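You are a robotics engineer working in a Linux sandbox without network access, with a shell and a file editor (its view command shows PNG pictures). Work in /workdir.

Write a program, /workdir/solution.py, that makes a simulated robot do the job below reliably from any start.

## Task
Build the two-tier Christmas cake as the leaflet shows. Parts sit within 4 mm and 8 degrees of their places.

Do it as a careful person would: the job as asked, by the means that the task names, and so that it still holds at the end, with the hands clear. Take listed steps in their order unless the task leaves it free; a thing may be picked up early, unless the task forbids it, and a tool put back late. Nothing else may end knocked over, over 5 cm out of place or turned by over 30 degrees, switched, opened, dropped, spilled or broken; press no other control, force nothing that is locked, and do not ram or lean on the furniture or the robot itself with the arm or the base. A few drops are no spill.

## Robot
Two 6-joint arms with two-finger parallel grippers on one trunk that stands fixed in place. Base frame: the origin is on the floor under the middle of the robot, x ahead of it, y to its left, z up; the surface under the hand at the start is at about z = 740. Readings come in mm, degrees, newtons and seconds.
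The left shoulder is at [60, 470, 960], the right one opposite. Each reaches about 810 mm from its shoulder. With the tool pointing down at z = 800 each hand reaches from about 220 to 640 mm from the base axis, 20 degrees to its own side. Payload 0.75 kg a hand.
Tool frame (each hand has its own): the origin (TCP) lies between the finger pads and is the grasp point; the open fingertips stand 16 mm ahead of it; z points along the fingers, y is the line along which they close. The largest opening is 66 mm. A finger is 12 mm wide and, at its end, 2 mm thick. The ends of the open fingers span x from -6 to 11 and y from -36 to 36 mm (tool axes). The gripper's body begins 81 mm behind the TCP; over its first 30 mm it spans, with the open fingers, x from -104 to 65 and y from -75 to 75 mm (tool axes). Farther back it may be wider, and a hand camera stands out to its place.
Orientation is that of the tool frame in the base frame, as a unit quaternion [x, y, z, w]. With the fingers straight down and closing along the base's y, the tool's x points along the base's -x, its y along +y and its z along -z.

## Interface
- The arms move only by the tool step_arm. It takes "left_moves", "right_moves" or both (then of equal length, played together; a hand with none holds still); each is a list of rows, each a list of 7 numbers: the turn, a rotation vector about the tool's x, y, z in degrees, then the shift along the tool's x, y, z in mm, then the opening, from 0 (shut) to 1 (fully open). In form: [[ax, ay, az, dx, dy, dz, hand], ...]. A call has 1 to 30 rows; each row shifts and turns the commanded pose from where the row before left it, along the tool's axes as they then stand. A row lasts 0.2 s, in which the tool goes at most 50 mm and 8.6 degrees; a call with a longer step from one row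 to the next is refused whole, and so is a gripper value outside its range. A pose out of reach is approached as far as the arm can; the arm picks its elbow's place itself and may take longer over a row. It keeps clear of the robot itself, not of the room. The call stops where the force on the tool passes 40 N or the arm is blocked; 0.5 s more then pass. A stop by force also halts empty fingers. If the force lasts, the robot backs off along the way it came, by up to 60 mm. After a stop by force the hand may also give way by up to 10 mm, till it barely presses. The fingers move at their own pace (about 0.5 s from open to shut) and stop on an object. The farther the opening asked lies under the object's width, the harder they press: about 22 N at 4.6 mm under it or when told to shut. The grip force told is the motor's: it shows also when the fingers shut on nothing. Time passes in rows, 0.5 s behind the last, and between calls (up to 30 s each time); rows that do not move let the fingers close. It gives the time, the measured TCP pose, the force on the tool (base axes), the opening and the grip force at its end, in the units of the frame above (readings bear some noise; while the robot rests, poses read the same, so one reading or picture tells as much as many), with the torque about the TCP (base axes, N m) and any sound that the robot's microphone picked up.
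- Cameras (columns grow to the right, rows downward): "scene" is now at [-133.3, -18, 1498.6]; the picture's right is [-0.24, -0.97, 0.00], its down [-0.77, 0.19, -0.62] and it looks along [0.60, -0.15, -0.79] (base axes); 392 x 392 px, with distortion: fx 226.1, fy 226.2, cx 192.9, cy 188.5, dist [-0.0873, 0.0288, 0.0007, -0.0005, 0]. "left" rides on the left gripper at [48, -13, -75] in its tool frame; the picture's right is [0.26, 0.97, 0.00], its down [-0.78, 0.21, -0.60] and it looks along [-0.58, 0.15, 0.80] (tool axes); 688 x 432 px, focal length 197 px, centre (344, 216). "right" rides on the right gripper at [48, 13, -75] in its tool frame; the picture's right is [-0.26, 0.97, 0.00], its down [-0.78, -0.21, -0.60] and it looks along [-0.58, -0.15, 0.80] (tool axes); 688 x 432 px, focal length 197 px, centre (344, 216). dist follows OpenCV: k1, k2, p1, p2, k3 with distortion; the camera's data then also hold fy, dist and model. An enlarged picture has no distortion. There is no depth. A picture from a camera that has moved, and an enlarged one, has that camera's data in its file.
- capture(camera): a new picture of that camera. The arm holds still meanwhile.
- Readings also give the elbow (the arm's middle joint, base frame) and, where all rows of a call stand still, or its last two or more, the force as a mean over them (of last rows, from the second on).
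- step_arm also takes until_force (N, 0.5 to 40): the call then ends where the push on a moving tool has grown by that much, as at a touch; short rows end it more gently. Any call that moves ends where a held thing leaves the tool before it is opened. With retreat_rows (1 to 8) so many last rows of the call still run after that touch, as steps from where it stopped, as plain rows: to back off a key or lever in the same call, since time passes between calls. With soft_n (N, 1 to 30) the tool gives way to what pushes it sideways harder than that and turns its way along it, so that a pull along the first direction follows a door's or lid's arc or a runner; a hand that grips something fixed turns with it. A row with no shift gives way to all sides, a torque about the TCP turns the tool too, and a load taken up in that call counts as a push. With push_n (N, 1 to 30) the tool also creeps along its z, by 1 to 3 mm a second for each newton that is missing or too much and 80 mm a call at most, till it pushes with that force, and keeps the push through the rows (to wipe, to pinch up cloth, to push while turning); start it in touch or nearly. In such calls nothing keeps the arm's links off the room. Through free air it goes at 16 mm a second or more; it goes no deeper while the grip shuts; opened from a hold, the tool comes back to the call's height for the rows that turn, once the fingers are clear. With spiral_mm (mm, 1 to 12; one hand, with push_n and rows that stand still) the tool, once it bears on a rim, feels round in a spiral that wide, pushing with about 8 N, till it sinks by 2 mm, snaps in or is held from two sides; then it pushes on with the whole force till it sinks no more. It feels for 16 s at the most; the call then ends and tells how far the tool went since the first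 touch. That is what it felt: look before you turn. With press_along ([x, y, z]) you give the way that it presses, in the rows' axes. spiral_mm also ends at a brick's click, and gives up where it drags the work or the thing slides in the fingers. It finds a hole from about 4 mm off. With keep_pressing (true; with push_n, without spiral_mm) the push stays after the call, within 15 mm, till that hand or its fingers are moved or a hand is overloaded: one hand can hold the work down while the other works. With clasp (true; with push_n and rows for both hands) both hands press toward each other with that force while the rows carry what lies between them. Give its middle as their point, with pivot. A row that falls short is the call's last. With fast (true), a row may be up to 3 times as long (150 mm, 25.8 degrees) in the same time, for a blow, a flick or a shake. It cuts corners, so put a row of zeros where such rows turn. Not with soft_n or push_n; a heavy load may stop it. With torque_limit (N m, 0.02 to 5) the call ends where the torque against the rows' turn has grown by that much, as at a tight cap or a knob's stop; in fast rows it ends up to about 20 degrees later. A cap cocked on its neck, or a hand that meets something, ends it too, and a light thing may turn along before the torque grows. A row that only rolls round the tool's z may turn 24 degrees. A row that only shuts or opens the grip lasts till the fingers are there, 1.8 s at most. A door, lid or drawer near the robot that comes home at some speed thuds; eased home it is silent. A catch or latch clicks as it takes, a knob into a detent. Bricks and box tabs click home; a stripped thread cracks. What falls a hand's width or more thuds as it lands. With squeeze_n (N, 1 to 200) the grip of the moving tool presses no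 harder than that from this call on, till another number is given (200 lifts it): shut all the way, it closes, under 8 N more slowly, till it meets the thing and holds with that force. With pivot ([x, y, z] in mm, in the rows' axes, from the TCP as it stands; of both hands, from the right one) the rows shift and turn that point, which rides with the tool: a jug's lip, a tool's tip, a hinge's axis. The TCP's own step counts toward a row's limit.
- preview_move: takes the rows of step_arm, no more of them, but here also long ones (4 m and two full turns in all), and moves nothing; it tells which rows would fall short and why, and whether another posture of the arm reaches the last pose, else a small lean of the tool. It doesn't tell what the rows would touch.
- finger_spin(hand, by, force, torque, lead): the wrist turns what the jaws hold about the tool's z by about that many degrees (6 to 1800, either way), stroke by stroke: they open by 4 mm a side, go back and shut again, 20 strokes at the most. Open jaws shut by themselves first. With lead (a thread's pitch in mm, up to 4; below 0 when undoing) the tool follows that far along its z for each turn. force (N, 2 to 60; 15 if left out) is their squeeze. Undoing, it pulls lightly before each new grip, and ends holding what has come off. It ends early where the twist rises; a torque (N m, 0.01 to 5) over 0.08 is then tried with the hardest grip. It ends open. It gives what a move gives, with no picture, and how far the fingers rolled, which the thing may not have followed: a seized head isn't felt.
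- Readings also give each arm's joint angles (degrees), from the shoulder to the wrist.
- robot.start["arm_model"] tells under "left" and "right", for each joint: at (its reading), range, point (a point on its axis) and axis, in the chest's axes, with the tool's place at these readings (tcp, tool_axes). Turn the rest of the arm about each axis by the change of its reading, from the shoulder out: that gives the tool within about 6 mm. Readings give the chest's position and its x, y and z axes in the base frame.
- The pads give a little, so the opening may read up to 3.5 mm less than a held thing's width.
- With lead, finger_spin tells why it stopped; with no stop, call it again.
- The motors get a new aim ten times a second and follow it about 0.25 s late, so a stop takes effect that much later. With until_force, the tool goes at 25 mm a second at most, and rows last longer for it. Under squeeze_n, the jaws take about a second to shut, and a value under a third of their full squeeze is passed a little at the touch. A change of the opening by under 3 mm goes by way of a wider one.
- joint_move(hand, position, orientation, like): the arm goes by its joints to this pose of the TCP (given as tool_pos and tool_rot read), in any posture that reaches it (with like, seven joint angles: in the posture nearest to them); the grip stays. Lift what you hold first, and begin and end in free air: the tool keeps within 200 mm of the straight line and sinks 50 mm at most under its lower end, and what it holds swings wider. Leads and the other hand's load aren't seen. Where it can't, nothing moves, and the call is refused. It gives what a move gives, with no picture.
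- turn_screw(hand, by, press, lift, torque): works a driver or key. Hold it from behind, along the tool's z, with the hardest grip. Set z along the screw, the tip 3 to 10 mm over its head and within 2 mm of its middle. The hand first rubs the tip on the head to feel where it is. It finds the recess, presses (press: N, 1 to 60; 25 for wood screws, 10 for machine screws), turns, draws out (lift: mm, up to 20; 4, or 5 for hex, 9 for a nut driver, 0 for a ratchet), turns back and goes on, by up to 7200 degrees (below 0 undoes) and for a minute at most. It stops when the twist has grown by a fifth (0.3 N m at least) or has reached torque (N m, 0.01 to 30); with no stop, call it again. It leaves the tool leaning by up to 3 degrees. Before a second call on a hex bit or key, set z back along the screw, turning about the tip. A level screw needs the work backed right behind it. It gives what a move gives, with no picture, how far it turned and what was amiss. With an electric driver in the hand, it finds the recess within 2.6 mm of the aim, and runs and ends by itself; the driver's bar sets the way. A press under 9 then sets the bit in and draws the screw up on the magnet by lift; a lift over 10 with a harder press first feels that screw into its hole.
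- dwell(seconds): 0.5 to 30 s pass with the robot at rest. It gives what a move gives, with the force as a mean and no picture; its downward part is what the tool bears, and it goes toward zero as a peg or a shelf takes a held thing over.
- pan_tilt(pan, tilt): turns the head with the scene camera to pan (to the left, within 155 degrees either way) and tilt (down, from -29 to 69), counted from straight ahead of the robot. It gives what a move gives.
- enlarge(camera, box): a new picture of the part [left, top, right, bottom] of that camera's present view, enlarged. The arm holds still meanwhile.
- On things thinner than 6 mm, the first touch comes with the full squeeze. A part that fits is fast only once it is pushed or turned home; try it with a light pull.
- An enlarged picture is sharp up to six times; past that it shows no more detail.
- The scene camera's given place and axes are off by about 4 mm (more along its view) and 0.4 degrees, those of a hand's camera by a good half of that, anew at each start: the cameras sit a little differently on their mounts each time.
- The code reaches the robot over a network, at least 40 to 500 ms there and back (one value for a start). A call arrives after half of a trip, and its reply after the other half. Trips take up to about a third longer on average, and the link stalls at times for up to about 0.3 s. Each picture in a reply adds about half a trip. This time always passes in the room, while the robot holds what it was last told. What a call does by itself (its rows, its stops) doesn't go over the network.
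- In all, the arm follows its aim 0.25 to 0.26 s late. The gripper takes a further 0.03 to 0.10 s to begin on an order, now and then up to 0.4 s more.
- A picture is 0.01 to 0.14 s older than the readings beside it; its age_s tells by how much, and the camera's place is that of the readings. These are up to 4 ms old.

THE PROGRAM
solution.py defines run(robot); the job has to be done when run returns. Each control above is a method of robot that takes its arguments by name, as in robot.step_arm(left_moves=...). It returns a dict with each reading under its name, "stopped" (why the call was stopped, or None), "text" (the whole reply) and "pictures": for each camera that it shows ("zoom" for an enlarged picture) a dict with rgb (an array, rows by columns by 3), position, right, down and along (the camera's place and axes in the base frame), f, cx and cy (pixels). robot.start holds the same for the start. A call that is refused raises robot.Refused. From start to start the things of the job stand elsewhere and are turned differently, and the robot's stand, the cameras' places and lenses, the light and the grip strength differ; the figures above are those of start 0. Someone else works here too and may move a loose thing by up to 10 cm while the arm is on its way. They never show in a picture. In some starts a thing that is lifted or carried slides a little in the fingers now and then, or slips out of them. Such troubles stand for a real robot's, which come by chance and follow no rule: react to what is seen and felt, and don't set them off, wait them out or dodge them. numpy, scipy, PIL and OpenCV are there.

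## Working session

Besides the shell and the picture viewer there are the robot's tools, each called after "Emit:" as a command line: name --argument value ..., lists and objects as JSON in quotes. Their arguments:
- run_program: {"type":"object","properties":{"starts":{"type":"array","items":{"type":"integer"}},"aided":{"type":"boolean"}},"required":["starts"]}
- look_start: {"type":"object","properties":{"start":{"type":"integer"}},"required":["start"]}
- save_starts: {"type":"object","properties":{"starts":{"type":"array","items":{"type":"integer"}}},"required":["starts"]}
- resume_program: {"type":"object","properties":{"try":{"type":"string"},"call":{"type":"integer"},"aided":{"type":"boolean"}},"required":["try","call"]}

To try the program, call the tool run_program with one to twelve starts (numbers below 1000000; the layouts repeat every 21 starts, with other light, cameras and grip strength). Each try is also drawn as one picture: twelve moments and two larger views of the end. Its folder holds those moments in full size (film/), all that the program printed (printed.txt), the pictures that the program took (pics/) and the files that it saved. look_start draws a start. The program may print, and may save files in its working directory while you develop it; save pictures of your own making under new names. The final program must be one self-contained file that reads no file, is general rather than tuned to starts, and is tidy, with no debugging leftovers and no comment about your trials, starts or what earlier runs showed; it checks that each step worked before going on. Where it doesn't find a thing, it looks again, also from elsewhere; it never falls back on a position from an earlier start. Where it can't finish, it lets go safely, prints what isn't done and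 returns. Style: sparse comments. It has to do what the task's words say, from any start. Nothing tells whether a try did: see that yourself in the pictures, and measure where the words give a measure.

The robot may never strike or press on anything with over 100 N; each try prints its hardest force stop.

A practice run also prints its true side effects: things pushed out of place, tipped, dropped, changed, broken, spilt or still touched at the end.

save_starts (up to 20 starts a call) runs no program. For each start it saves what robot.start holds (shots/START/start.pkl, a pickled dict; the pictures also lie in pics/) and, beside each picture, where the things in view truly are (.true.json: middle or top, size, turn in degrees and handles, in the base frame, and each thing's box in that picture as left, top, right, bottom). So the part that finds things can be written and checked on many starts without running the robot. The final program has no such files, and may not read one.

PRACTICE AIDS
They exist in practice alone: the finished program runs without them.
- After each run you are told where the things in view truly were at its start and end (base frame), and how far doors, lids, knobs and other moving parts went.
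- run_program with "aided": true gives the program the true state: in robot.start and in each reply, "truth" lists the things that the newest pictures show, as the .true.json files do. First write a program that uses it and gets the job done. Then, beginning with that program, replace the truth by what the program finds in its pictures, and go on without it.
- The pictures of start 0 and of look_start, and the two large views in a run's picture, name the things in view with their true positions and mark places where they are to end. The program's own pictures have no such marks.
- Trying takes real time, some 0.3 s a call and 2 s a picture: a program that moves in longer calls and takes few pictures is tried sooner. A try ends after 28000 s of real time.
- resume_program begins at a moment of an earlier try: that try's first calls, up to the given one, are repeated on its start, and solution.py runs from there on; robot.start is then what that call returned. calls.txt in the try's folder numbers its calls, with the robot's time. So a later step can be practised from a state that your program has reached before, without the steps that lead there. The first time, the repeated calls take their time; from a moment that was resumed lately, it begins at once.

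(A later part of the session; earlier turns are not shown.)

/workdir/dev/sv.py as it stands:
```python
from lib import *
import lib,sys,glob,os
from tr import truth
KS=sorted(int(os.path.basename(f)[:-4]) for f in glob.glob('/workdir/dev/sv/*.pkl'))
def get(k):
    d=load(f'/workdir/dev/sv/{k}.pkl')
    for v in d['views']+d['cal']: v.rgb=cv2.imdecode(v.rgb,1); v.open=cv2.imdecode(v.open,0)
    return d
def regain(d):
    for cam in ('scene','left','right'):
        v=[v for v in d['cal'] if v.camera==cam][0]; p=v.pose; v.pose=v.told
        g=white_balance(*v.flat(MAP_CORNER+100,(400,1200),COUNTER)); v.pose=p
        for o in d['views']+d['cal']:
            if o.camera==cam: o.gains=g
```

```bash
cd /workdir; cat src/e_world.py; cat dev/w11.py
```

```text
# ---------------------------------------------------------------- what stands on the counter

BOARD_TOP, BOARD_HALF, CAKE_TOP = COUNTER + 18, np.array([145, 111, 18]), COUNTER + 76
STAND = 178.0, 848.0  # The arms keep out of the robot's own stand: below this x and z.
VOXEL, VOXEL_CORNER, VOXEL_COUNT = 8.0, np.array([330.0, -660.0, COUNTER + 4]), (62, 158, 42)
# How a loose part may rest: its tilt, the height of its foot over the ground, the heights at which its colour shows.
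RESTS = {DOWEL: [(0, -15, (60, 122)), (90, 6, (5, 123))], CANDLE: [(0, -15, (27, 57)), (92.6, 8.2, (25, 57))],
         PILLAR: [(0, 0, (4, 46)), (90, 13.5, (3, 47))], FIR: [(0, 0, (3, 28)), (109, 14.5, (3, 30))]}


class Part:
    def __init__(self, shape, pose):
        self.shape, self.pose, self.seat = shape, pose, None

    @property
    def middle(self):
        return self.pose.at([0, 0, self.shape.length / 2])

    @property
    def top(self):
        return self.pose.at([0, 0, self.shape.length])

    @property
    def skin(self):
        return self.pose.at(self.shape.skin)

    @property
    def tilt(self):
        return angle_between(self.pose.axis, UP)

    def overlaps(self, other):
        core = self.pose.at(np.outer(np.linspace(0.3, 0.9, 7), [0, 0, self.shape.length]))
        return other.shape.distance(other.pose.local(core)).min() < 2


def dark_spots(view):
    """Middles and areas of the compact dark spots on white, in pixels."""
    low = view.soft.min(2)
    around = cv2.morphologyEx(low, cv2.MORPH_CLOSE, np.ones((29, 29), np.uint8))
    dark = (low < 0.72 * around) & (around > 0.55 * view.bright) & (view.open > 0)
    _, _, stats, middles = cv2.connectedComponentsWithStats(dark.astype(np.uint8))
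    compact = stats[1:, 4] > 0.55 * stats[1:, 2] * stats[1:, 3]
    return middles[1:][compact], stats[1:, 4][compact]


def best_views(views, point):
    """The sharpest views of a point: one from the head, three from the hands."""
    def sharpness(view):
        return view.f / size_of(view.pose.p - point) * view.shows(point + 25 * np.r_[np.eye(3), -np.eye(3)]).mean() ** 2

    ranked = sorted((v for v in views if v.shows(point)), key=sharpness, reverse=True)
    return [v for v in ranked if v.camera == "scene"][:1] + [v for v in ranked if v.camera != "scene"][:3]


def bar_score(shape, band, feet, axis, views):
    """How much the views show a bar of the shape's colour and width from each foot along the axis."""
    heights = np.linspace(*band, 5)
    radii = shape.radius_at(heights)[:, None]
    total, weight = np.zeros((2, 2, len(feet)))
    for view in views:
        line = feet[:, None] + heights[:, None] * axis
        shown = view.shows(line).mean(1)
        use = shown > 0.7
        if use.any():
            line = line[use]
            side = unit(np.cross(axis, line - view.pose.p))
            score = 1.0
            for sign in (-1, 1):
                inner, outer = (sample(view.soft, view.project(line + sign * side * r)) for r in (0.55 * radii, radii + 4))
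                step = size_of(inner - outer) / (25 + 0.35 * size_of(inner))
                score = np.minimum(score, tint(inner, shape.colour, view.bright) * ramp(step, 0.05, 0.6))
            total[int(view.camera == "scene"), use] += score.mean(1)
            weight[int(view.camera == "scene"), use] += 1
    return (total[0] + total[1] / np.maximum(weight[1], 1)) / (weight[0] + (weight[1] > 0) + 0.4)


class World:
    def __init__(self):
        self.parts, self.boards, self.clutter = [], [], None
        self.misses, self.phantoms = [], []  # Tool poses that failed; parts that a closer look did not bear out.

    def of(self, shape):
        return [part for part in self.parts if part.shape is shape]

    @property
    def stack(self):
        """The large cake and what is built on it."""
        return [part for part in self.parts if part.seat or part.shape is LARGE_CAKE]

    def room(self, points, skip=None, flats=1.0, clutter=True):
        """Each point's distance from the things. That from the counter and the boards counts `flats` times."""
        flat = points.reshape(-1, 3)
        x, y, z = np.ascontiguousarray(flat.T)
        room = z - COUNTER
        low = np.flatnonzero(z < BOARD_TOP + FAR)
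        for pose in self.boards:
            out = np.abs(pose.local(flat[low])) - BOARD_HALF
            room[low] = np.minimum(room[low], size_of(np.maximum(out, 0)) + np.minimum(out.max(1), 0))
        room = np.minimum(room * flats, FAR)
        for part in self.parts:
            if part is not skip:
                skin = part.skin
                a, b = skin.min(0) - FAR, skin.max(0) + FAR
                near = np.flatnonzero((z < b[2]) & (y > a[1]) & (y < b[1]) & (x > a[0]) & (x < b[0]))
                if len(near):
                    room[near] = np.minimum(room[near], part.shape.distance(part.pose.local(flat[near])))
        if clutter:
            room = np.minimum(room, np.hypot(np.maximum(x - STAND[0], 0), np.maximum(z - STAND[1], 0)))
        if clutter and self.clutter is not None:
            cell = [np.clip((v - c) / VOXEL + 0.5, 0, n - 1).astype(int) for v, c, n in zip((x, y, z), VOXEL_CORNER, VOXEL_COUNT)]
            room = np.minimum(room, self.clutter[tuple(cell)])
        return room.reshape(points.shape[:-1])

    def hides(self, skip=None):
        def hidden(points, eye):
            steps = np.r_[0:30:3, 30:190:5]
            rays = points[:, None] + unit(eye - points)[:, None] * steps[:, None]
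            return (self.room(rays, skip, clutter=False) < np.minimum(steps / 15 - 0.9, 1.2)).any(1)

        return hidden

    def ground(self, xy):
        """The height of the surface at each place."""
        z = np.full(len(xy), COUNTER)
        for pose in self.boards:
            z[(np.abs((xy - pose.p[:2]) @ pose.R[:2, :2]) < BOARD_HALF[:2]).all(1)] = BOARD_TOP
        for part in self.parts:
            for shape, radius, height in ((LARGE_CAKE, 91, 76), (PLATE, 76, 4), (SMALL_CAKE, 40, 50)):
                if part.shape is shape:
                    on = size_of(xy - part.pose.p[:2]) < radius
                    z[on] = np.maximum(z[on], part.pose.p[2] + height)
        return z

    def find_boards(self, views):
        votes, count = np.zeros((2, *MAP_SHAPE), np.float32)
        for group in [[v for v in views if v.camera == "scene"]] + [[v] for v in views if v.camera != "scene"]:
            rgb, seen = mosaic(group, BOARD_TOP)
            rgb, bright = cv2.blur(rgb, (3, 3)) * group[0].gains, group[0].bright
            votes, count = votes + seen * tint(rgb, "wood", bright) * ramp(rgb[..., 0] / bright, 0.3, 0.5), count + seen
        wood, sides = (votes / np.maximum(count, 1)).astype(np.float32), 2 * BOARD_HALF[:2]
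        boards = []
        for _ in range(2):
            fits = []
            for angle in np.arange(-90, 90, 1.5):
                frame = np.c_[about_z(-angle)[:2, :2] * 2, [0, 0]]
                frame[:, 2] = np.array(MAP_SHAPE[::-1]) / 2 - frame[:, :2] @ [350, 350]
                level = cv2.warpAffine(wood, frame, (700, 700), flags=cv2.WARP_INVERSE_MAP)
                inner, outer = (cv2.boxFilter(level, -1, tuple(sides[::-1] // 2 + rim), normalize=False) for rim in (0, 16))
                _, score, _, pixel = cv2.minMaxLoc(2 * inner - outer)
                fits.append((score, Pose([*(MAP_CORNER + (frame @ [*pixel, 1])[::-1]), COUNTER], about_z(angle))))
            score, pose = max(fits, key=lambda fit: fit[0])
            if score > 0.3 * sides.prod() / 4:
                boards.append(pose)
                corners = pose.at((BOARD_HALF + 10) * [[1, 1, 0], [1, -1, 0], [-1, -1, 0], [-1, 1, 0]])[:, :2] - MAP_CORNER
                cv2.fillConvexPoly(wood, corners[:, ::-1].astype(np.int32), 0)
        self.boards = max(boards, self.boards, key=len)

    def find_disc(self, shape, views):
        """Finds a cake or the plate by its square of holes."""
        hole, place = shape.marks[0]
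        radius, guesses = place.p[0], []
        for view in views:
            pixels, areas = dark_spots(view)
            for ground in (COUNTER, BOARD_TOP):
                spots = view.on_level(pixels, ground + place.p[2])
                ratio = areas * (size_of(spots - view.pose.p) / view.f / hole.radius) ** 2 / np.pi
                spots = spots[(ratio > 0.25) & (ratio < 3)][:, :2]
                for a, b in itertools.combinations(spots, 2):
                    middle, arm = (a + b) / 2, (a - b) / 2
                    if abs(size_of(arm) - radius) < 0.4 + radius / 40:
                        others = [size_of(spots - middle - s * arm[::-1] * [-1, 1]).min() < 2.2 for s in (-1, 1)]
                        if any(others) and self.ground(middle[None])[0] == ground:
                            guesses.append((sum(others), Pose([*middle, ground], about_z(heading(arm) % 90))))
        tried, fits = [], []
        for _, pose in sorted(guesses, key=lambda guess: -guess[0]):
            if len(tried) < 8 and all(size_of(pose.p - p) > 5 for p in tried):
                tried.append(pose.p)
                pose, met = fit_pose(shape, pose, best_views(views, pose.at([0, 0, place.p[2]])), [2, 2, 0.2, 0.1, 0.1, 2],
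                                     self.hides())
                fits.append((agreement(met), pose))
        quality, pose = max(fits, key=lambda fit: fit[0], default=(0, None))
        if quality > 0.45:
            self.parts.append(Part(shape, pose))

    def guesses(self, shape, rest, views):
        """Parts resting in this way that the views may show, the likeliest first."""
        tilt, rise, band = rest
        xy = np.mgrid[225:740:3, -650:440:3].reshape(2, -1).T.astype(float)
        ground, centre, guesses = self.ground(xy), np.mean(band), []
        places = np.c_[xy, ground + rise + centre * np.cos(np.radians(tilt))][(rise >= 0) | (ground == BOARD_TOP)]
        coloured, seen = np.zeros((2, len(places)))
        for view in views:
            share = cv2.dilate(tint(view.soft, shape.colour, view.bright), np.ones((9, 9), np.uint8))
            shown = view.shows(places)
            coloured, seen = coloured + shown * sample(share, view.project(places)), seen + shown
        places = places[coloured > 0.3 * np.maximum(seen, 1)]
        places = places[self.room(places, clutter=False) > 2]
        yaws = {DOWEL: range(0, 180, 4), PILLAR: range(0, 180, 15)}.get(shape, range(0, 360, 15))
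        for R in [about_z(yaw) @ about_y(tilt) for yaw in yaws] if tilt else [np.eye(3)]:
            feet = places - centre * R[:, 2]
            score = bar_score(shape, band, feet, R[:, 2], views)
            guesses += [(score[i], Pose(feet[i], R)) for i in np.argsort(-score)[:100 if tilt else 900] if score[i] > 0.15]
        return [Part(shape, pose) for _, pose in sorted(guesses, key=lambda guess: -guess[0])]

    def quality(self, part, band, views, met):
        """How well the views bear out a part at its pose."""
        line = part.pose.at(np.outer(np.linspace(*band, 5), UP))
        clear = [view for view in views if self.hides(part)(line, view.pose.p).mean() < 0.3]
        bar = bar_score(part.shape, band, part.pose.p[None], part.pose.axis, clear)[0]
        return agreement(met) * min(1, 0.3 + 1.4 * bar) * min(1, 0.5 + 0.25 * np.isfinite(met).sum())

    def find_parts(self, shape, views, wanted, effort):
        """Searches every surface for loose parts: standing, lying, or propped on something.
        The greater the effort (1 to 5), the more places it tries and the fainter a sighting it takes."""
        def best(least):
            chosen = []
            for quality, part in sorted(fits, key=lambda fit: -fit[0]):
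                if quality > least and not any(part.overlaps(other) for other in self.parts + chosen):
                    chosen.append(part)
            return chosen[:wanted]

        fits = []
        standing, lying = RESTS[shape]
        for rest, tries, handicap, sink, sway in ((standing, 45, 0, 0.5, 2.5 if shape is CANDLE else 0.5),
                                                  (lying, 25, 0.08, 0.5, 0.5), (lying, 14, 0.16, 6, 9)):
            tried, sure = [], best(0.62)
            for guess in self.guesses(shape, rest, views) if len(sure) < wanted else []:
                if len(tried) == tries * min(effort, 3) or len(sure) == wanted:
                    break
                if any(guess.overlaps(other) for other in sure) or any(
                        size_of(guess.middle - o.middle) < (22 if rest[0] else 8) and guess.pose.axis @ o.pose.axis > 0 for o in tried):
                    continue
                near = best_views(views, guess.middle)
                pose, met = fit_pose(shape, guess.pose, near, [3, 3, sink, sway, sway, 6 if rest[0] else 0.1], self.hides())
                part = Part(shape, pose)
                refuted = sum(other.shape is shape and part.overlaps(other) for other in self.phantoms)
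                fits.append((self.quality(part, rest[2], near, met) - handicap - 0.15 * refuted, part))
                tried, sure = tried + [guess], best(0.62)
        self.parts += best(0.62 - 0.06 * effort)

    def find_clutter(self, views):
        """Whatever else hides the counter from every camera is something to keep away from."""
        self.clutter = None
        cells = np.moveaxis(np.indices(VOXEL_COUNT), 0, -1) * VOXEL + VOXEL_CORNER
        solid, seen = np.ones(VOXEL_COUNT, bool), np.zeros(VOXEL_COUNT, bool)
        for view in views:
            high, low = (f(cv2.blur(view.soft, (5, 5)), 2) for f in (np.max, np.min))
            stone = (high - low < 0.35 * high + 6) & (low < 0.55 * view.bright)
            shown = view.shows(cells)
            solid &= ~(shown & (sample(stone.astype(np.uint8), view.project(cells)) > 0))
            seen |= shown
        known = self.ground(cells[:, :, 0, :2].reshape(-1, 2)).reshape(VOXEL_COUNT[:2]) > COUNTER
        known = ndimage.binary_dilation(known, np.ones((3, 3)), 3) | (self.room(cells[:, :, 1] + [0, 0, 20]) < 14)
        footing = ndimage.binary_opening(solid[..., 0] & seen[..., 0] & ~known, np.ones((2, 2)))
        solid = np.logical_and.accumulate(solid, 2) & footing[..., None]
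        solid[[0, -1]], solid[:, [0, -1]], solid[..., -1] = False, False, False
        if solid.any():
            self.clutter = ndimage.distance_transform_edt(~solid) * VOXEL - VOXEL / 2
            self.clutter[0] = np.maximum(self.clutter[0], FAR)
from sv import *
import types
st=pickle.load(open('/workdir/shots/0/start.pkl','rb'))
def fill(w,seats):
    for seat in seats:
        part=[p for p in w.of(seat.shape) if p.seat is None][0] if [p for p in w.of(seat.shape) if p.seat is None] else None
        if part is None: part=Part(seat.shape,STILL); w.parts.append(part)
        part.pose=seat.pose; part.seat=seat; seat.part=part
    return [s.part for s in seats]
def lower(w):
    cake=w.of(LARGE_CAKE)[0]
    dowels=fill(w,[Seat(DOWEL,[cake],m.p,756,60) for _,m in LARGE_CAKE.marks]); fill(w,[Seat(PILLAR,[d],UP*128,816,68) for d in dowels])
    return Seat(PLATE,dowels,UP*128,866,18)
def world(k):
    f=[f for f in sorted(glob.glob('../runs/0*_start*/world_1.pkl')) if int(f.split('start')[1].split('/')[0])%21==k and f.split('/')[2][:3]>='025'][-1]
    d=load(f); w=World(); w.__dict__.update(d['world'].__dict__)
    for p in w.parts: p.seat=None
    rig=Rig(types.SimpleNamespace(start=st),w)
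    for a,b in zip(rig.arms,d['arms']): a.__dict__.update(b.__dict__)
    return w,rig
def lean(h): ax=h.grasp.pose.axis; return np.degrees(np.arctan2(-ax[0],-ax[2]))
if __name__=='__main__':
  for k in map(int,sys.argv[1].split(',')):
    w,rig=world(k); seat=lower(w); line='%2d'%k
    for _ in range(2):
        P=Planner(rig,seat); c,part,h=P.pick(w.of(seat.shape)); put,=P.to_seat(h.arm,part,[h.grasp],h.tool)
        q=[h.arm.readings(t.p,t.R) for t in (h.tool,put.tool,put.tool.shifted(UP*32))]
        line+=' | %s lean %3.0f c %.1f (take %.1f put %.1f) q2 %s q4 %s'%(h.arm.name[0],lean(h),c,h.cost,put.cost,[int(x[2]) for x in q],[int(x[4]) for x in q])
        plate,=fill(w,[seat]); seat=Seat(SMALL_CAKE,[plate],UP*24,870,20)
    print(line,flush=True)
```

```bash
cd /workdir; cat src/h_work.py; cat src/y_job.py
```

```text
# ---------------------------------------------------------------- handling parts

class Lost(Trouble):
    """A thing is not where it was thought to be."""


def doubt_of(part):
    """How far a resting part may be off in each of its shifts and turns."""
    if part.tilt > 8:
        return [2, 2, 0.8, 1.5, 1.5, 2]
    sway = {CANDLE: 2.5, DOWEL: 0.7}.get(part.shape, 0.1)
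    return [2, 2, 0.6 if part.seat else 0.2, sway, sway, 2 if part.shape.marks else 0.05]


class Worker:
    def __init__(self, rig):
        self.rig, self.world = rig, rig.world

    def refit(self, part, views, doubt, least=0.42):
        """Measures a resting part anew. Tells whether it was seen."""
        pose, met = fit_pose(part.shape, part.pose, views, doubt, self.world.hides(part))
        if agreement(met) >= least:
            part.pose = pose
        return agreement(met) >= least

    def check(self, part, views):
        """Measures a part about to be taken. It is forgotten if the views, the hand's above all, speak against it."""
        pose, met = fit_pose(part.shape, part.pose, views, doubt_of(part), self.world.hides(part))
        light = ramp(sample(views[0].soft, views[0].project(part.skin)).mean(), 8, 30)
        if met[0] < 0.33 * light or np.isnan(met[0]) and met[1] < 0.25:
            self.world.parts.remove(part)
            self.world.phantoms.append(part)
            raise Lost(f"a {part.shape.name} is not where it was")
        if agreement(met) > 0.36:
            part.pose = pose

    def fit_stack(self, views, doubt, pivot, parts=None):
        bodies = [(part.shape, part.pose, self.world.hides(part)) for part in parts or self.world.stack if part.shape is not PILLAR]
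        motion, met = fit_motion(bodies, views, doubt, pivot)
        return agreement(met), motion

    def move_stack(self, motion, parts=None):
        for part in parts or self.world.stack:
            part.pose = motion * part.pose

    def check_stack(self, views, target):
        """Follows the large cake, with what is on it, if it has shifted. Then aligns the views on it."""
        middle = self.world.stack[0].middle
        still, _ = self.fit_stack(views, [0.3, 0.3, 0.1, 0.05, 0.05, 0.2], middle)
        quality, motion = self.fit_stack(views, [2.5, 2.5, 0.2, 0.05, 0.05, 2], middle)
        if max(still, quality) < 0.4:
            quality, motion = self.fit_stack(views, [8, 8, 0.2, 0.05, 0.05, 5], middle)
        if max(still, quality) < 0.4:
            raise Lost("the large cake is not where it was")
        if quality > still + 0.06:
            self.move_stack(motion)
        for view in views:
            doubt = np.repeat([1.5, 0.3], 3) * (0.35 if view.camera == "scene" else 1)
            quality, motion = self.fit_stack([view], doubt, target)
            if quality > 0.45:
                view.pose = motion.inv() * view.pose

    def find_stack(self, views):
        """Searches round the large cake's last place, first for its rim and then for its turn."""
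        cake = self.world.stack[0]
        views = best_views(views, cake.top)

        def tried(motion, doubt):
            self.move_stack(motion)
            quality, refined = self.fit_stack(views, doubt, cake.middle)
            self.move_stack(motion.inv())
            return quality, refined * motion

        fits = [tried(STILL, doubt_of(cake))]
        if fits[0][0] < 0.55:
            shifts = itertools.product(range(-100, 101, 25), range(-100, 101, 25), [0])
            fits += [tried(Pose(shift), [10, 10, 0.2, 0.05, 0.05, 2]) for shift in shifts]
            _, best = max(fits, key=lambda fit: fit[0])
            fits += [tried(best.turned(about_z(yaw), best.at(cake.middle)), doubt_of(cake)) for yaw in range(-42, 45, 6)]
        quality, motion = max(fits, key=lambda fit: fit[0])
        if quality > 0.45:
            self.move_stack(motion)

    def check_load(self, arm, views, least=0.35):
        """Measures how the part sits in the fingers. Gives how well it was seen."""
        part, tool, fits = arm.load, arm.pose, []
        if arm.width < 3:
            raise Lost(f"the {part.shape.name} is not in the fingers")
        for doubt in ([2.5, 1.2, 2.5, 2, 4, 2], [7, 2, 7, 4, 18, 4]):
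            pose, met = fit_pose(part.shape, part.pose, views, doubt, self.world.hides(part), tool.at(arm.grasp.point), tool.R)
            fits.append((agreement(met) - 0.1 * len(fits), pose))
            if agreement(met) > (0.5 if part.shape.colour == "white" else 0.62):
                break
        quality, pose = max(fits, key=lambda fit: fit[0])
        if quality > least:
            part.pose, arm.grasp = pose, arm.grasp.at(tool.inv() * pose)
        return quality

    def grip(self, part, hold, look):
        """Brings the fingers round the part, which `look` measures anew on the way, and shuts them."""
        rig, arm, grasp = self.rig, hold.arm, hold.grasp
        offset, planned = part.pose.inv() * hold.tool, part.middle
        rig.set_grip(arm, grasp.wide)
        rig.go(arm, hold.tool * Pose(grasp.way[0]))
        look()
        if size_of(part.middle - planned) > 7:
            raise Trouble(f"the {part.shape.name} has moved")
        if size_of(arm.pose.p - (part.pose * offset).at(grasp.way[0])) > 2.5:
            rig.settle(arm, part.pose * offset * Pose(grasp.way[0]), within=2, tries=2)
        trail = [arm.pose]
        try:
            for way in grasp.way[1:]:
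                rig.settle(arm, part.pose * offset * Pose(way), within=2, tries=2)
                trail.append(arm.pose)
                look()
            for _ in range(1 if part.shape is SMALL_CAKE else 3):
                rig.settle(arm, part.pose * offset, tries=1)
                look()
                if size_of(arm.pose.p - (part.pose * offset).p) < 1.6:
                    break
            rig.set_grip(arm, 0, wait=2 if grasp.squeeze > 20 else 9, squeeze_n=grasp.squeeze)
            if not -7 < arm.width - grasp.width < 7:
                raise Lost(f"the fingers missed the {part.shape.name}")
        except Trouble:
            rig.set_grip(arm, grasp.wide, wait=1)
            for pose in reversed(trail):
                rig.follow(arm, rig.spaced(arm, arm.q, arm.readings(pose.p, pose.R), 7))
            raise

    def lift(self, arm):
        """Up until the load is free of whatever it stood in."""
        skin = arm.load.skin
        height = next((h for h in range(15, 110, 5) if self.world.room(skin + UP * h, arm.load, clutter=False).min() > 1), 15)
        self.rig.rise(arm, height + 13, 6)

    def take(self, part, hold):
        rig, arm = self.rig, hold.arm
        rig.park(rig.other(arm))
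        self.world.misses.append(hold.tool)
        self.grip(part, hold, lambda: self.check(part, rig.views_of(part.skin, [arm])))
        arm.load, arm.grasp = part, hold.grasp
        rig.track_loads()
        self.lift(arm)
        self.check_load(arm, rig.views_of(part.skin, [arm]))
        self.world.misses.pop()

    def hand_over(self, give, take):
        rig, giver, taker, part = self.rig, give.arm, take.arm, give.arm.load
        planned = giver.grasp
        rig.park(taker)
        rig.go(giver, give.tool)
        self.check_load(giver, rig.views_of(part.skin, [giver]))
        if self.slipped(giver, planned):
            return
        take = take._replace(tool=part.pose * give.pose.inv() * take.tool)
        self.grip(part, take, lambda: self.check_load(giver, rig.views_of(part.skin, rig.arms)))
        giver.load, taker.load, taker.grasp = None, part, take.grasp
        rig.set_grip(giver, giver.grasp.wide, wait=1)
        rig.glide(giver, giver.pose * Pose(giver.grasp.way[0] * 1.3))
        self.check_load(taker, rig.views_of(part.skin, rig.arms))

    @staticmethod
    def slipped(arm, planned):
        now = arm.grasp
        return abs(now.height - planned.height) > 6 or angle_between(now.pose.axis, planned.pose.axis) > 9

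    def watch(self, arm, tools, target):
        """Brings a free hand's camera to bear on the target. Gives that arm, in a list, if it can."""
        for q in viewpoints(self.rig, arm, tools, target)[:4]:
            path = self.rig.route(arm, arm.q, q)
            if path:
                arm.grip = 1.0
                self.rig.follow(arm, path)
                return [arm]
        return []

    def inspect(self, points, arms):
        """Views of these points on the cake, and of the tier below them, aligned on the cake."""
        floor = self.world.ground(points.mean(0, keepdims=True)[:, :2])[0] - 8
        skin = np.concatenate([points] + [part.skin for part in self.world.stack if part.shape.marks])
        views = self.rig.views_of(skin[skin[:, 2] > floor], arms, 6)
        self.check_stack(views, np.append(points.mean(0)[:2], floor + 20))
        return views

    def inspect_anew(self, points):
        for arm in self.rig.arms:
            self.rig.park(arm)
        return self.inspect(points, sum((self.watch(arm, [], points.mean(0)) for arm in self.rig.arms[::-1]), []))

    def put(self, hold, seat=None):
        """Lowers the load onto its seat, or onto a free place, and leaves it there."""
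        rig, arm, part, planned = self.rig, hold.arm, hold.arm.load, hold.arm.grasp
        drop, aside = hold.pose.p[2] - seat.z if seat else 0, np.zeros(3)
        entry = max(seat.entry, drop) if seat else 0
        guided = entry - drop > 3
        leeway = 3 if not seat else 0.9 if part.shape is CANDLE else 1.3

        def place():
            return (seat.pose if seat else hold.pose).shifted(aside)

        def tool_at(height):
            R = turn_onto(part.pose.axis, place().axis) @ part.pose.R
            if part.shape.marks:
                R = about_z(twist_between(R, place().R)) @ R
            return Pose(place().p + UP * height, R) * arm.grasp.pose.inv()

        def pictures():
            return self.inspect(part.skin, eyes) if seat else rig.views_of(part.skin, eyes)

        def look(hovering=True):
            views = pictures()
            if self.check_load(arm, views, 0.35 if hovering else 0.5) < (0.22 if part.shape is PILLAR else 0.35) and hovering:
                raise Trouble(f"the {part.shape.name} cannot be made out in the fingers")
            for host in seat.hosts if seat and hovering else []:
                if host.seat:
                    self.refit(host, views, np.array(doubt_of(host)) / 2, 0.55)
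            return part.pose.p - place().p

        rig.park(rig.other(arm))
        self.world.misses.append(hold.tool)
        rig.go(arm, hold.tool.shifted(UP * (entry + HOVER + 5 - drop)))
        eyes = [arm]
        if seat:
            seat.tried = True
            eyes += self.watch(rig.other(arm), [hold.tool.shifted(UP * h) for h in (0, 60, 110)], place().p + UP * entry)
        off = look()
        for _ in range(3):
            for _ in range(5):
                if self.slipped(arm, planned):
                    return
                rig.settle(arm, tool_at(entry + HOVER / 2), 5, within=0.8 * leeway, tries=2)
                off = look()
                if size_of(off[:2]) < leeway and size_of(turn_of(tool_at(0).R @ arm.pose.R.T)) < 1.5:
                    break
            if not guided:
                break
            rig.glide(arm, tool_at(max(entry - 9, drop)), 3)
            off = look(hovering=False)
            if off[2] < max(entry - 4, drop + 2) and size_of(off[:2]) < 5 and not self.slipped(arm, planned):
                aside[:2] = off[:2] * ramp(size_of(off[:2]), 1, 3)
                break
            rig.rise(arm, entry + HOVER - off[2] + 2, 4)
            look()
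        else:
            raise Trouble(f"the {part.shape.name} does not go on")
        depth, slides = drop - 1.0, guided and part.shape is PILLAR  # It goes the last of the way by its own weight.
        for _ in range(4):
            rig.glide(arm, tool_at(depth), 4)
            off = look(hovering=False)
            if off[2] >= drop + (7 if slides else 2):
                depth -= min(1.5 * (off[2] - drop) + 1, 8)
            elif guided or size_of(off[:2]) < leeway:
                break
        if seat and part.shape is CANDLE and sum(other.shape is CANDLE for other in self.world.stack) >= 2:
            self.centre_tier(arm, eyes[1:])
        self.release(arm)
        part.pose = part.pose.shifted(-UP * (off[2] if slides else drop))
        if not self.stands(part, pictures(), seat) and not (seat and self.stands(part, self.inspect_anew(part.skin), seat)):
            raise Lost(f"the {part.shape.name} did not stay where it was put")
        self.world.misses.pop()
        if seat:
            part.seat, seat.part = seat, part

    def centre_tier(self, arm, eyes):
        """The upper tier has some play: draws the small cake, by the candle in the fingers, square over the large one."""
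        groups = [[part for part in self.world.stack if part.shape in shapes]
                  for shapes in ([LARGE_CAKE], [PLATE, FIR], [SMALL_CAKE, CANDLE])]
        cake, plate, small = (self.world.of(shape)[0] for shape in (LARGE_CAKE, PLATE, SMALL_CAKE))
        before, extra = np.zeros(3), 0
        for within in (1.0, 1.1, 1.2, 1.3, 1.4, 1.6, 1.8, 2.0, np.inf):
            views = self.rig.views_of(np.concatenate([cake.skin, small.skin]), eyes, 6)
            for parts, twist in zip(groups, (0.3, 0.5, 3)):
                quality, motion = self.fit_stack(views, [2, 2, 0.3, 0.05, 0.05, twist], cake.middle, parts)
                if quality < 0.5:
                    return
                self.move_stack(motion, parts)
            lever = (arm.load.pose.p - small.pose.p) * [1, 1, 0]
            shift = ((plate.pose.p + 2 * small.pose.p) / 3 - cake.pose.p) * [1, 1, 0]
            twist = np.radians(twist_between(cake.pose.R, small.pose.R))
            off = 0.4 * shift + 0.6 * unit(lever) * (unit(lever) @ shift) + twist * np.cross(UP, lever)
            if size_of(off) < within:
                return
            before, extra = off, min(extra + 1.5, 6) if size_of(off - before) < 0.5 else 0
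            self.rig.glide(arm, arm.pose.shifted(-unit(off) * (min(size_of(off), 3) + extra)), 3)

    def widest(self, arm, part, least):
        """The opening at which the fingers rise past the part's rim with the most play that there is room for."""
        for width in least + np.array([18, 13, 8, 4]):
            fingers = arm.pose.at(np.concatenate(arm.hand_pieces(width)[:2]))
            if all(self.world.room(fingers + UP * height, part, flats=2.5).min() > 5 for height in (0, 15, 30)):
                return width
        return least

    def release(self, arm):
        rig, part, grasp = self.rig, arm.load, arm.grasp
        rig.follow(arm, [arm.q])
        arm.load = None
        rig.set_grip(arm, self.widest(arm, part, grasp.loose) if part.shape is PILLAR else grasp.loose, wait=1)
        if grasp.way_out[0].any():
            rig.glide(arm, arm.pose * Pose(grasp.way_out[0]), 4)
        rig.rise(arm, part.skin[:, 2].max() - arm.pose.at(FINGER)[:, 2].min() + 12)

    def lay_down(self, arm):
        """Leaves the load on a free place or, failing that, on whatever lies under it."""
        rig, world, part = self.rig, self.world, arm.load
        with contextlib.suppress(Trouble):
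            self.lift(arm)
            hold = cheapest((holds(world, arm, part, pose, [arm.grasp], 30, source=arm.pose)[0]
                             for pose in rests(rig, part.shape)), Hold())
            if np.isfinite(hold.cost):
                self.put(hold)
        if arm.load:
            body = arm.body(arm.q)
            gap = next(gap for gap in itertools.count(0, 2) if world.room(body - UP * gap, part).min() < 2)
            with contextlib.suppress(Trouble):
                rig.glide(arm, arm.pose.shifted(-UP * gap), 4)
            self.release(arm)

    def stands(self, part, views, seat):
        """Whether a part that was let go is seen where it should be."""
        doubt = [2, 2, 0.7 if part.shape.colour == "white" else 3, 3, 3, 2 if part.shape.marks else 0.05]
        if not self.refit(part, views, doubt, 0.58 if part.shape.marks else 0.3 if part.shape is PILLAR else 0.4):
            return False
        if seat is None:
            return True
        off = part.pose.p - seat.pose.p
        return size_of(off[:2]) < 7 and abs(off[2]) < 3.8 and part.tilt < 7.5


# ---------------------------------------------------------------- the job

DOWEL_DEPTH, CANDLE_DEPTH = 60, 16.5
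COUNTS = {PLATE: 1, SMALL_CAKE: 1, DOWEL: 4, CANDLE: 4, FIR: 4, PILLAR: 4}


class Job:
    def __init__(self, robot):
        self.world = World()
        self.rig = Rig(robot, self.world)
        self.worker = Worker(self.rig)
        self.surveys = 0

    def loose(self, shape):
        return [part for part in self.world.of(shape) if part.seat is None]

    def holder(self):
        return next((arm for arm in self.rig.arms if arm.load), None)

    def survey(self, effort, views=None):
        """Finds everything anew, each time from other places."""
        world, rig = self.world, self.rig
        for arm in rig.arms:
            rig.park(arm)
            arm.grip = 1.0
        views = (views or rig.head_survey()) + rig.overhead_survey(25 * (self.surveys % 3))
        self.surveys += 1
        world.find_boards(views)
        if not world.parts:
            world.find_disc(LARGE_CAKE, views)
        if not world.parts:
            return
        self.worker.find_stack(views)
        world.parts = [part for part in world.parts if part in world.stack
                       or self.worker.refit(part, best_views(views, part.middle), doubt_of(part), 0.5)]
        for shape, count in COUNTS.items():
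            missing = count - len(world.of(shape))
            if missing and shape.marks:
                world.find_disc(shape, views)
            elif missing:
                world.find_parts(shape, views, missing, effort)
        world.find_clutter(views)

    def prepare(self):
        self.survey(1, self.rig.calibrate())
        while len(self.world.parts) <= sum(COUNTS.values()) and self.surveys < 3:
            self.survey(2)
        if not self.world.parts:
            raise Trouble("the large cake was not found")

    def advance(self, seat):
        """Takes a part one leg farther on its way to the seat."""
        planner, arm = Planner(self.rig, seat), self.holder()
        if arm is None:
            parts, place = self.loose(seat.shape), Part(seat.shape, seat.pose)
            cost, part, hold = planner.pick([part for part in parts if part.overlaps(place)] or parts)
            if not np.isfinite(cost):
                raise Lost(f"no {seat.shape.name} can be reached")
            return self.worker.take(part, hold)
        way = planner.way_on(arm)
        if not np.isfinite(way.cost):
            raise Trouble(f"no way to bring the {seat.shape.name} to its place")
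        if way.kind == "hand over":
            return self.worker.hand_over(way.hold, way.taker)
        return self.worker.put(way.hold, seat if way.kind == "seat" else None)

    def recover(self, trouble, seat, again, effort):
        """Frees the load, if there still is one, and looks for what was lost. If it fails `again`, it is set down."""
        rig, arm, lost = self.rig, self.holder(), isinstance(trouble, Lost)
        if arm:
            rig.set_grip(arm, 0, wait=9)
            self.worker.lift(arm)
            if arm.width < 3:
                self.world.parts.remove(arm.load)
                arm.load, lost = None, True
            elif again:
                self.worker.lay_down(arm)
                lost = True
            elif lost:
                rig.park(rig.other(arm))
                rig.go(arm, arm.pose.shifted(unit((arm.shoulder - arm.pose.p) * [1, 1, 0]) * 150 + UP * 30))
                self.worker.find_stack(rig.head_survey())
        if lost and self.holder() is None:
            self.survey(effort)
            if seat.tried and len(self.world.of(seat.shape)) < COUNTS[seat.shape]:
                self.world.parts.append(Part(seat.shape, seat.pose))
                part = self.world.parts[-1]
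                if self.worker.stands(part, self.worker.inspect_anew(part.skin), seat):
                    part.seat, seat.part = seat, part
                else:
                    self.world.parts.pop()

    def fill(self, seats):
        """Fills the seats, those far from the right shoulder first, and gives their parts."""
        for seat in sorted(seats, key=lambda seat: -size_of(seat.pose.p - self.rig.right.shoulder)):
            troubles, loaded = 0, 0
            for _ in range(40):
                if seat.part or troubles > 8:
                    break
                try:
                    self.advance(seat)
                except Trouble as trouble:
                    print(f"trying again: {trouble}")
                    troubles, loaded = troubles + 1, loaded + 1 if self.holder() else 0
                    with contextlib.suppress(Trouble):
                        self.recover(trouble, seat, loaded > 2, 3 + troubles // 4)
            if not seat.part:
                raise Trouble(f"a {seat.shape.name} could not be put in its place")
        return [seat.part for seat in seats]

    def upset(self, seats):
        """Looks the seats over and frees those whose parts no longer stand right."""
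        points, doubtful = np.concatenate([seat.part.skin for seat in seats]), seats
        for _ in range(2):
            if doubtful:
                views = self.worker.inspect_anew(points)
                doubtful = [seat for seat in doubtful if not self.worker.stands(seat.part, views, seat)]
            points = doubtful[0].part.skin if doubtful else None
        for seat in doubtful:
            seat.part.seat = seat.part = None
        return doubtful

    def build(self):
        self.prepare()
        cake = self.world.stack[0]
        tip = CAKE_TOP - DOWEL_DEPTH + DOWEL.length
        plate_top = CAKE_TOP + PILLAR.length + 4
        small_top = plate_top + SMALL_CAKE.length
        dowels = self.fill([Seat(DOWEL, [cake], hole.p, CAKE_TOP - DOWEL_DEPTH, DOWEL_DEPTH) for _, hole in LARGE_CAKE.marks])
        self.fill([Seat(PILLAR, [dowel], UP * DOWEL.length, CAKE_TOP, tip - CAKE_TOP) for dowel in dowels])
        plate, = self.fill([Seat(PLATE, dowels, UP * DOWEL.length, plate_top - 4, tip - plate_top + 4)])
        small, = self.fill([Seat(SMALL_CAKE, [plate], UP * PLATE.length, plate_top, PLATE.length - 4)])
        firs = [Seat(FIR, [dowel], UP * DOWEL.length, plate_top, tip - plate_top) for dowel in dowels]
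        candles = [Seat(CANDLE, [small], hole.p, small_top - CANDLE_DEPTH, CANDLE_DEPTH) for _, hole in SMALL_CAKE.marks]
        for _ in range(3):
            self.fill(firs)
            self.fill(candles)
            if not self.upset(firs + candles):
                return
            self.survey(3)

    def stand_down(self):
        """Sets down what is held and takes the hands clear."""
        for arm in sorted(self.rig.arms, key=lambda arm: arm.load is None):
            with contextlib.suppress(Trouble):
                if arm.load:
                    self.worker.lay_down(arm)
                self.rig.park(arm)

    def report(self):
        left = {shape.name: count - sum(part.seat is not None for part in self.world.of(shape)) for shape, count in COUNTS.items()}
        missing = ", ".join(f"{count} {name}" for name, count in left.items() if count)
        print(f"not in place: {missing}" if missing else "the cake is built")
```

```bash
cd /workdir; cat src/f_rig.py; cat build.sh mk.sh; nproc
```

```text
# ---------------------------------------------------------------- moving and looking

class Rig:
    def __init__(self, robot, world):
        self.robot, self.world = robot, world
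        self.left, self.right = self.arms = Arm("left", robot.start), Arm("right", robot.start)
        self.head, self.head_fix, self.gains = None, STILL, {}

    def other(self, arm):
        return self.left if arm is self.right else self.right

    def note(self, reply):
        for arm in self.arms:
            arm.read(reply)
        self.track_loads()
        return reply

    def track_loads(self):
        for arm in self.arms:
            if arm.load:
                arm.load.pose = arm.pose * arm.grasp.pose

    def call(self, control, **arguments):
        try:
            return self.note(getattr(self.robot, control)(**arguments))
        except self.robot.Refused as refusal:
            for arm in self.arms:
                arm.aim, arm.in_step, arm.last_run = arm.q, False, None
            raise Trouble(f"a move was refused: {refusal}")

    def play(self, paths, **options):
        """Sends each arm's command through its joint path, one row a point. Gives why it stopped, if it did."""
        count = max(len(path) for path in paths.values())
        for first in range(0, count, 30):
            index = np.arange(first, min(first + 30, count))
            moves = {arm.name + "_moves": arm.rows_through(np.asarray(path)[np.minimum(index, len(path) - 1)])
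                     for arm, path in paths.items()}
            reply = self.call("step_arm", **moves, **options)
            why = reply["stopped"] or next((key for key in reply if "out of reach" in key), None)
            if why:
                for arm in paths:
                    arm.aim, arm.in_step, arm.last_run = arm.q, False, None
                return why
        return None

    def jump(self, arm, q):
        """Goes by the joints, after which the command is known exactly."""
        pose = arm.forward(q)
        self.call("joint_move", hand=arm.name, position=pose.p.tolist(), like=np.insert(q, 2, 0).tolist(),
                  orientation=Rotation.from_matrix(pose.R).as_quat().tolist())
        arm.aim, arm.in_step, arm.last_run = q, True, None

    def resync(self, arm):
        if not arm.in_step:
            with contextlib.suppress(Trouble):
                self.jump(arm, arm.q + arm.edges(arm.q).mean(0))

    def follow(self, arm, path, **options):
        """Moves along a joint path, then slackens the aim so that the joints stay."""
        self.resync(arm)
        aims, slack = arm.aims_for(path)
        aims = [arm.aim, *aims, aims[-1], path[-1] + arm.edges(path[-1]).mean(0)]
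        arm.last_run = path[-1], slack
        why = self.play({arm: [aim for a, b in zip(aims, aims[1:]) for aim in self.spaced(arm, a, b, 46, False, 8)]}, **options)
        if why:
            raise Trouble(f"the {arm.name} arm stopped: {why}")

    @staticmethod
    def shares(rows, ease):
        steps = np.ones(int(rows) + 1)
        if ease and rows > 0.5:
            steps = np.concatenate([[0.3, 0.65], steps[1:], [0.65, 0.3]])
        return np.cumsum(steps) / steps.sum()

    def spaced(self, arm, a, b, speed, ease=True, swing=6.5):
        """Joint points from a to b, close enough for one row each."""
        count = int(np.abs(b - a).max() / 15) + 1
        probe = [arm.forward(a + (b - a) * t) for t in np.linspace(0, 1, count + 1)]
        rows = count * max(max(size_of(p.p - o.p) / speed, size_of(turn_of(p.R @ o.R.T)) / swing) for p, o in zip(probe, probe[1:]))
        return [a + (b - a) * t for t in self.shares(rows, ease)]

    def line(self, arm, a, goal, speed, ease=False):
        """Joint points that take the tool straight from the joints a to the goal, or None."""
        start = arm.true_pose(a)
        rows = max(size_of(goal.p - start.p) / speed, size_of(turn_of(goal.R @ start.R.T)) / 4)
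        poses = [start.toward(goal, t) for t in self.shares(rows, ease)]
        path = arm.readings(np.array([pose.p for pose in poses]), np.array([pose.R for pose in poses]))
        give = np.array([0, 1.5, 3, 3, 3, 2]) * np.linspace(1, 0, len(path) + 1)[1:, None]
        sound = np.all((path > JOINT_LOW - give) & (path < JOINT_HIGH + give)) and np.abs(np.diff([a, *path], axis=0)).max() < 40
        return list(path) if sound else None

    def glide(self, arm, goal, speed=7.0, **options):
        path = self.line(arm, arm.q, goal, speed)
        if path is None:
            raise Trouble(f"the {arm.name} arm cannot reach a place")
        self.follow(arm, path, **options)

    def settle(self, arm, goal, speed=7.0, within=1.0, tries=3):
        """Glides through free air and corrects the miss that the hand's camera tells."""
        for _ in range(tries):
            self.glide(arm, goal, speed)
            self.hand_view(arm)
            miss = size_of(arm.pose.p - goal.p)
            if miss > 6:
                arm.in_step, arm.last_run, arm.learnt = False, None, arm.learnt / 2
            arm.learn(0.5)
            if miss < within:
                break
        return miss

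    def rise(self, arm, height, speed=7.0):
        """Straight up, as far as the arm reaches."""
        for height in np.arange(height, 4, -8):
            path = self.line(arm, arm.q, arm.pose.shifted(UP * height), speed)
            if path:
                return self.follow(arm, path)

    def raised(self, arm, q, rise):
        """The same tool axes higher up, drawn in toward the shoulder as far as the reach asks."""
        pose = arm.true_pose(q)
        inward = unit((arm.shoulder - pose.p) * [1, 1, 0])
        for pull in np.arange(0, rise + 1, 15):
            high = arm.joints_for(pose.shifted(UP * rise + inward * pull))
            if high is not None and np.abs(high - q).max() < 100:
                return high
        return None

    def clearance(self, arm):
        """A function of joint angles that gives how far the arm and its load are from things and from the other arm."""
        other = self.other(arm)
        tree = cKDTree(other.body(other.q))

        def room(q):
            body = arm.body(q)
            return min(self.world.room(body, arm.load).min(), tree.query(body, distance_upper_bound=60)[0].min() * 0.6)

        return room

    def way_out(self, arm, q):
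        """Joint angles with room all round that a short straight move from q leads to; q itself if it has room."""
        room, pose = self.clearance(arm), arm.true_pose(q)
        here = room(q)
        options = [(20 * ramp(here, 22, 0), q)]
        sideways = [(0, 0), *itertools.product((15, 35, 55), range(0, 360, 45))]
        for rise, (far, azimuth) in itertools.product((2, 10, 25, 45, 70), sideways) if here < 17 else []:
            shift = about_z(azimuth) @ [far, 0, rise]
            path = arm.readings(pose.p + np.outer([0.15, 0.3, 0.5, 0.75, 1], shift), pose.R)
            if np.abs(path - q).max() < 45 and np.isfinite(strain(path[-1])):
                rooms = np.array([room(step) for step in path])
                cost = 20 * ramp(rooms[-1], 22, 0) + size_of(shift) * (0.02 + 0.3 * np.mean(ramp(rooms, 10, 0) ** 2))
                options.append((cost + strain(path[-1]) / 4 + 30 * (rooms.min() < min(here - 1.5, 8)), path[-1]))
        return min(options, key=lambda option: option[0])[1]

    def route(self, arm, start, goal, margin=20.0):
        """A joint path that keeps the arm and its load clear by the margin; the less that is, the slower."""
        room, level = self.clearance(arm), arm.load is not None and arm.load.shape.radius > 30
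        ends = [(arm.true_pose(q).p, room(q) - 2) for q in (start, goal)]
        speed = margin * (0.9 if level else 1.3 if arm.load else 1.7)

        @functools.cache
        def leg(a, b):
            a, b = np.array(a), np.array(b)
            path = self.line(arm, a, arm.true_pose(b), speed, True) if level else self.spaced(arm, a, b, speed)
            for q in path or []:
                tool = arm.true_pose(q).p
                if room(q) < min(margin, *(clear + 0.25 * size_of(tool - place) for place, clear in ends)):
                    return None
            return path

        rises = (0, 40, 80, 130, 200)
        first, last = ([q if not rise else self.raised(arm, q, rise) for rise in rises] for q in (start, goal))
        inner = arm.inverse(np.array([370, -250 * arm.side, 1080]), tool_axes(35 * arm.side, 15))
        for via in [[]] if level else [[], [inner], [self.parked(arm)]]:
            for i, j in sorted(itertools.product(range(len(rises)), repeat=2), key=sum):
                if first[i] is not None and last[j] is not None:
                    stops = [start] + [first[i]] * (i > 0) + via + [last[j]] * (j > 0) + [goal]
                    legs = [leg(tuple(a), tuple(b)) for a, b in zip(stops, stops[1:])]
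                    if all(legs):
                        return sum(legs, [])
        return None

    def go(self, arm, goal):
        """Goes to a tool pose or to joint angles; slowly and straight where things are near."""
        q = arm.joints_for(goal) if isinstance(goal, Pose) else goal
        if q is None:
            raise Trouble(f"the {arm.name} arm cannot reach a place")
        start, end = self.way_out(arm, arm.q), self.way_out(arm, q)
        path = next(filter(None, (self.route(arm, start, end, margin) for margin in (20, 13, 8))), None)
        if path is None:
            raise Trouble(f"no free way for the {arm.name} arm")
        leaving = self.line(arm, arm.q, arm.true_pose(start), 8) if start is not arm.q else None
        self.follow(arm, (leaving or []) + path)
        if np.abs(arm.q - end).max() > 12:
            self.jump(arm, end)
        if end is not q:
            self.hand_view(arm)
            self.glide(arm, arm.true_pose(q), 6)

    def parked(self, arm):
        return arm.inverse(np.array([290, -590 * arm.side, 1050]), tool_axes(0, 0))

    def park(self, arm):
        if np.abs(arm.q - self.parked(arm)).max() > 5:
            self.go(arm, self.parked(arm))

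    def set_grip(self, arm, width, wait=0, **options):
        self.resync(arm)
        arm.grip = np.clip(width / OPENING, 0, 1)
        self.play({arm: [arm.aim] * (1 + wait)}, **options)

    def covered(self, view):
        for arm in self.arms:
            view.cover(arm.pieces(arm.q)[:3 if view.camera == arm.name else None])
        if view.camera not in self.gains:
            rgb, seen = view.flat(MAP_CORNER + 100, (400, 1200), COUNTER)
            self.gains[view.camera] = white_balance(rgb, seen)
        view.gains = self.gains[view.camera]
        return view

    def hand_view(self, arm, points=None):
        """A picture from the hand, enlarged round the points. Its pose is the best reading of the joints."""
        if points is None:
            data = self.robot.capture(camera=arm.name)["pictures"][arm.name]
        else:
            whole = np.array([344, 216])
            local = (arm.pose * arm.eye).local(points)
            pixels = np.clip(local[:, :2] / np.maximum(local[:, 2:], 5) * 197, -whole, whole) + whole
            half = whole * np.clip((np.ptp(pixels, axis=0) / whole / 2).max(), 1 / 6, 0.99)
            middle = np.clip((pixels.min(0) + pixels.max(0)) / 2, half, 2 * whole - half)
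            box = np.round([*(middle - half), *(middle + half)]).astype(int).tolist()
            data = self.robot.enlarge(camera=arm.name, box=box)["pictures"]["zoom"]
        view = View(data, arm.name)
        tool = view.told * arm.mount.inv()
        q = arm.inverse(tool.p, tool.R)
        if np.abs(q - arm.q).max() < 4:
            arm.q = q
        view.q, view.pose = arm.q, arm.pose * arm.eye
        self.track_loads()
        return self.covered(view)

    def head_view(self, centre, span):
        """An enlarged head picture of about `span` mm round a place."""
        size = self.head.rgb.shape[0]
        half = int(np.clip(span / 2 * self.head.f / self.head.pose.local(centre)[2], size / 12 + 0.5, size / 2 - 1))
        u, v = np.clip(self.head.project(centre), half, size - half).astype(int).tolist()
        view = View(self.robot.enlarge(camera="scene", box=[u - half, v - half, u + half, v + half])["pictures"]["zoom"], "scene")
        view.pose = self.head_fix * view.told
        return self.covered(view)

    def views_of(self, points, arms, border=15):
        box = np.array(list(itertools.product(*zip(points.min(0) - border, points.max(0) + border))))
        return [self.hand_view(arm, box) for arm in arms] + [self.head_view(box.mean(0), np.ptp(box, axis=0).max())]

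    def head_survey(self):
        return [self.head_view([x, y, COUNTER], 400) for x in (610, 370) for y in (330, -540, 40, -250)]

    def overhead_survey(self, shift=0):
        """Looks down on the counter, strip by strip: each is given by its middle and the tool's azimuth and lean."""
        right = [(600, -480, 0, 12), (500, -520, 90, 2), (430, -410, 90, 2), (500, -300, 90, 2), (430, -190, 90, 2),
                 (440, -80, 90, 2), (640, -50, 35, 16)]
        left = [(640, 40, -35, 16), (430, -10, -90, 2), (500, 95, -90, 2), (410, 170, -90, 2), (520, 230, -90, 2),
                (440, 330, -90, 2), (600, 280, -10, 14)]
        views = []
        for stations in zip(left, right):
            paths, strips = {}, {}
            for arm, (x, y, azimuth, lean) in zip(self.arms, stations):
                strip = Pose([x, y, COUNTER], about_z(azimuth))
                q = arm.inverse(strip.at([-80 - 5 * lean - shift, shift * arm.side, 300]), tool_axes(azimuth, lean))
                paths[arm], strips[arm] = self.spaced(arm, arm.aim, q, 40) + [q, q], strip
            self.play(paths)
            views += [self.hand_view(arm, strip.at(list(itertools.product((-110, 110), (-250, 250), [0]))))
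                      for arm, strip in strips.items()]
        self.play({arm: self.spaced(arm, arm.aim, self.parked(arm), 40) for arm in self.arms})
        return views

    def calibrate(self):
        """Fits the arms' and cameras' errors on the counter's grain. Gives the head's views of the counter."""
        for arm in self.arms:
            self.jump(arm, self.parked(arm))
        self.call("pan_tilt", pan=-7, tilt=50)
        self.head = self.covered(View(self.robot.capture(camera="scene")["pictures"]["scene"], "scene"))
        views = self.head_survey()
        chart, sightings = grain(*mosaic(views))[0], []
        stations = [(350, 430, 950, 0, 0, 0), (500, 330, 960, 10, 35, 20), (480, 270, 950, 50, 45, -70),
                    (330, 180, 930, 60, 10, -60), (330, 200, 960, 40, 40, -150), (480, 420, 960, -25, 40, -120),
                    (420, 200, 980, 10, 20, 80), (380, 330, 940, 90, 35, 60)]
        for rise in (0, 25):
            for x, y, z, azimuth, lean, roll in stations:
                paths = {}
                for arm in self.arms:
                    R = tool_axes(azimuth * arm.side, lean) @ about_z(roll * arm.side)
                    q = arm.inverse(np.array([x, -y * arm.side, z + rise]), R)
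                    paths[arm] = self.spaced(arm, arm.aim, q, 40) + [q]
                self.play(paths)
                for arm in self.arms:
                    view = self.hand_view(arm)
                    pairs = locate(chart, view)
                    if pairs is not None:
                        sightings.append((arm, view, *pairs))
            self.play({arm: self.spaced(arm, arm.aim, self.parked(arm), 40) for arm in self.arms})
            if all(sum(seen[0] is arm for seen in sightings) >= 3 for arm in self.arms):
                self.head_fix, misfit = fit_errors(self.arms, self.head.told.p, sightings)
                if misfit < 1.5:
                    break
        else:
            raise Trouble("the cameras could not be matched on the counter")
        for view in views + [self.head]:
            view.pose = self.head_fix * view.told
        return views
#!/bin/bash
# build.sh [dev script]: with a script, a development build
cd /workdir
if [ -n "$1" ]; then cat src/[a-y]_*.py dev/devtools.py $1 > solution.py; else cat src/[a-z]_*.py > solution.py; fi
cat src/[a-y]_*.py dev/devtools.py > dev/lib.py
python3 -m py_compile solution.py
#!/bin/bash
# mk.sh [checkpoint file]
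cd /workdir; cat dev/log.py dev/main.py > dev/t7.py
python3 - $1 >> dev/t7.py <<'P'
import sys,zlib,base64,pickle,json
if len(sys.argv)>1:
    s=pickle.load(open('/workdir/shots/0/start.pkl','rb'))
    print('STATE=(%r,%r)'%(base64.b64encode(zlib.compress(open(sys.argv[1],'rb').read())).decode(),json.loads(json.dumps({k:s[k] for k in('arm_model','chest position')}))))
else: print('STATE=None')
P
./build.sh dev/t7.py; python3 -c "import solution"
2
```

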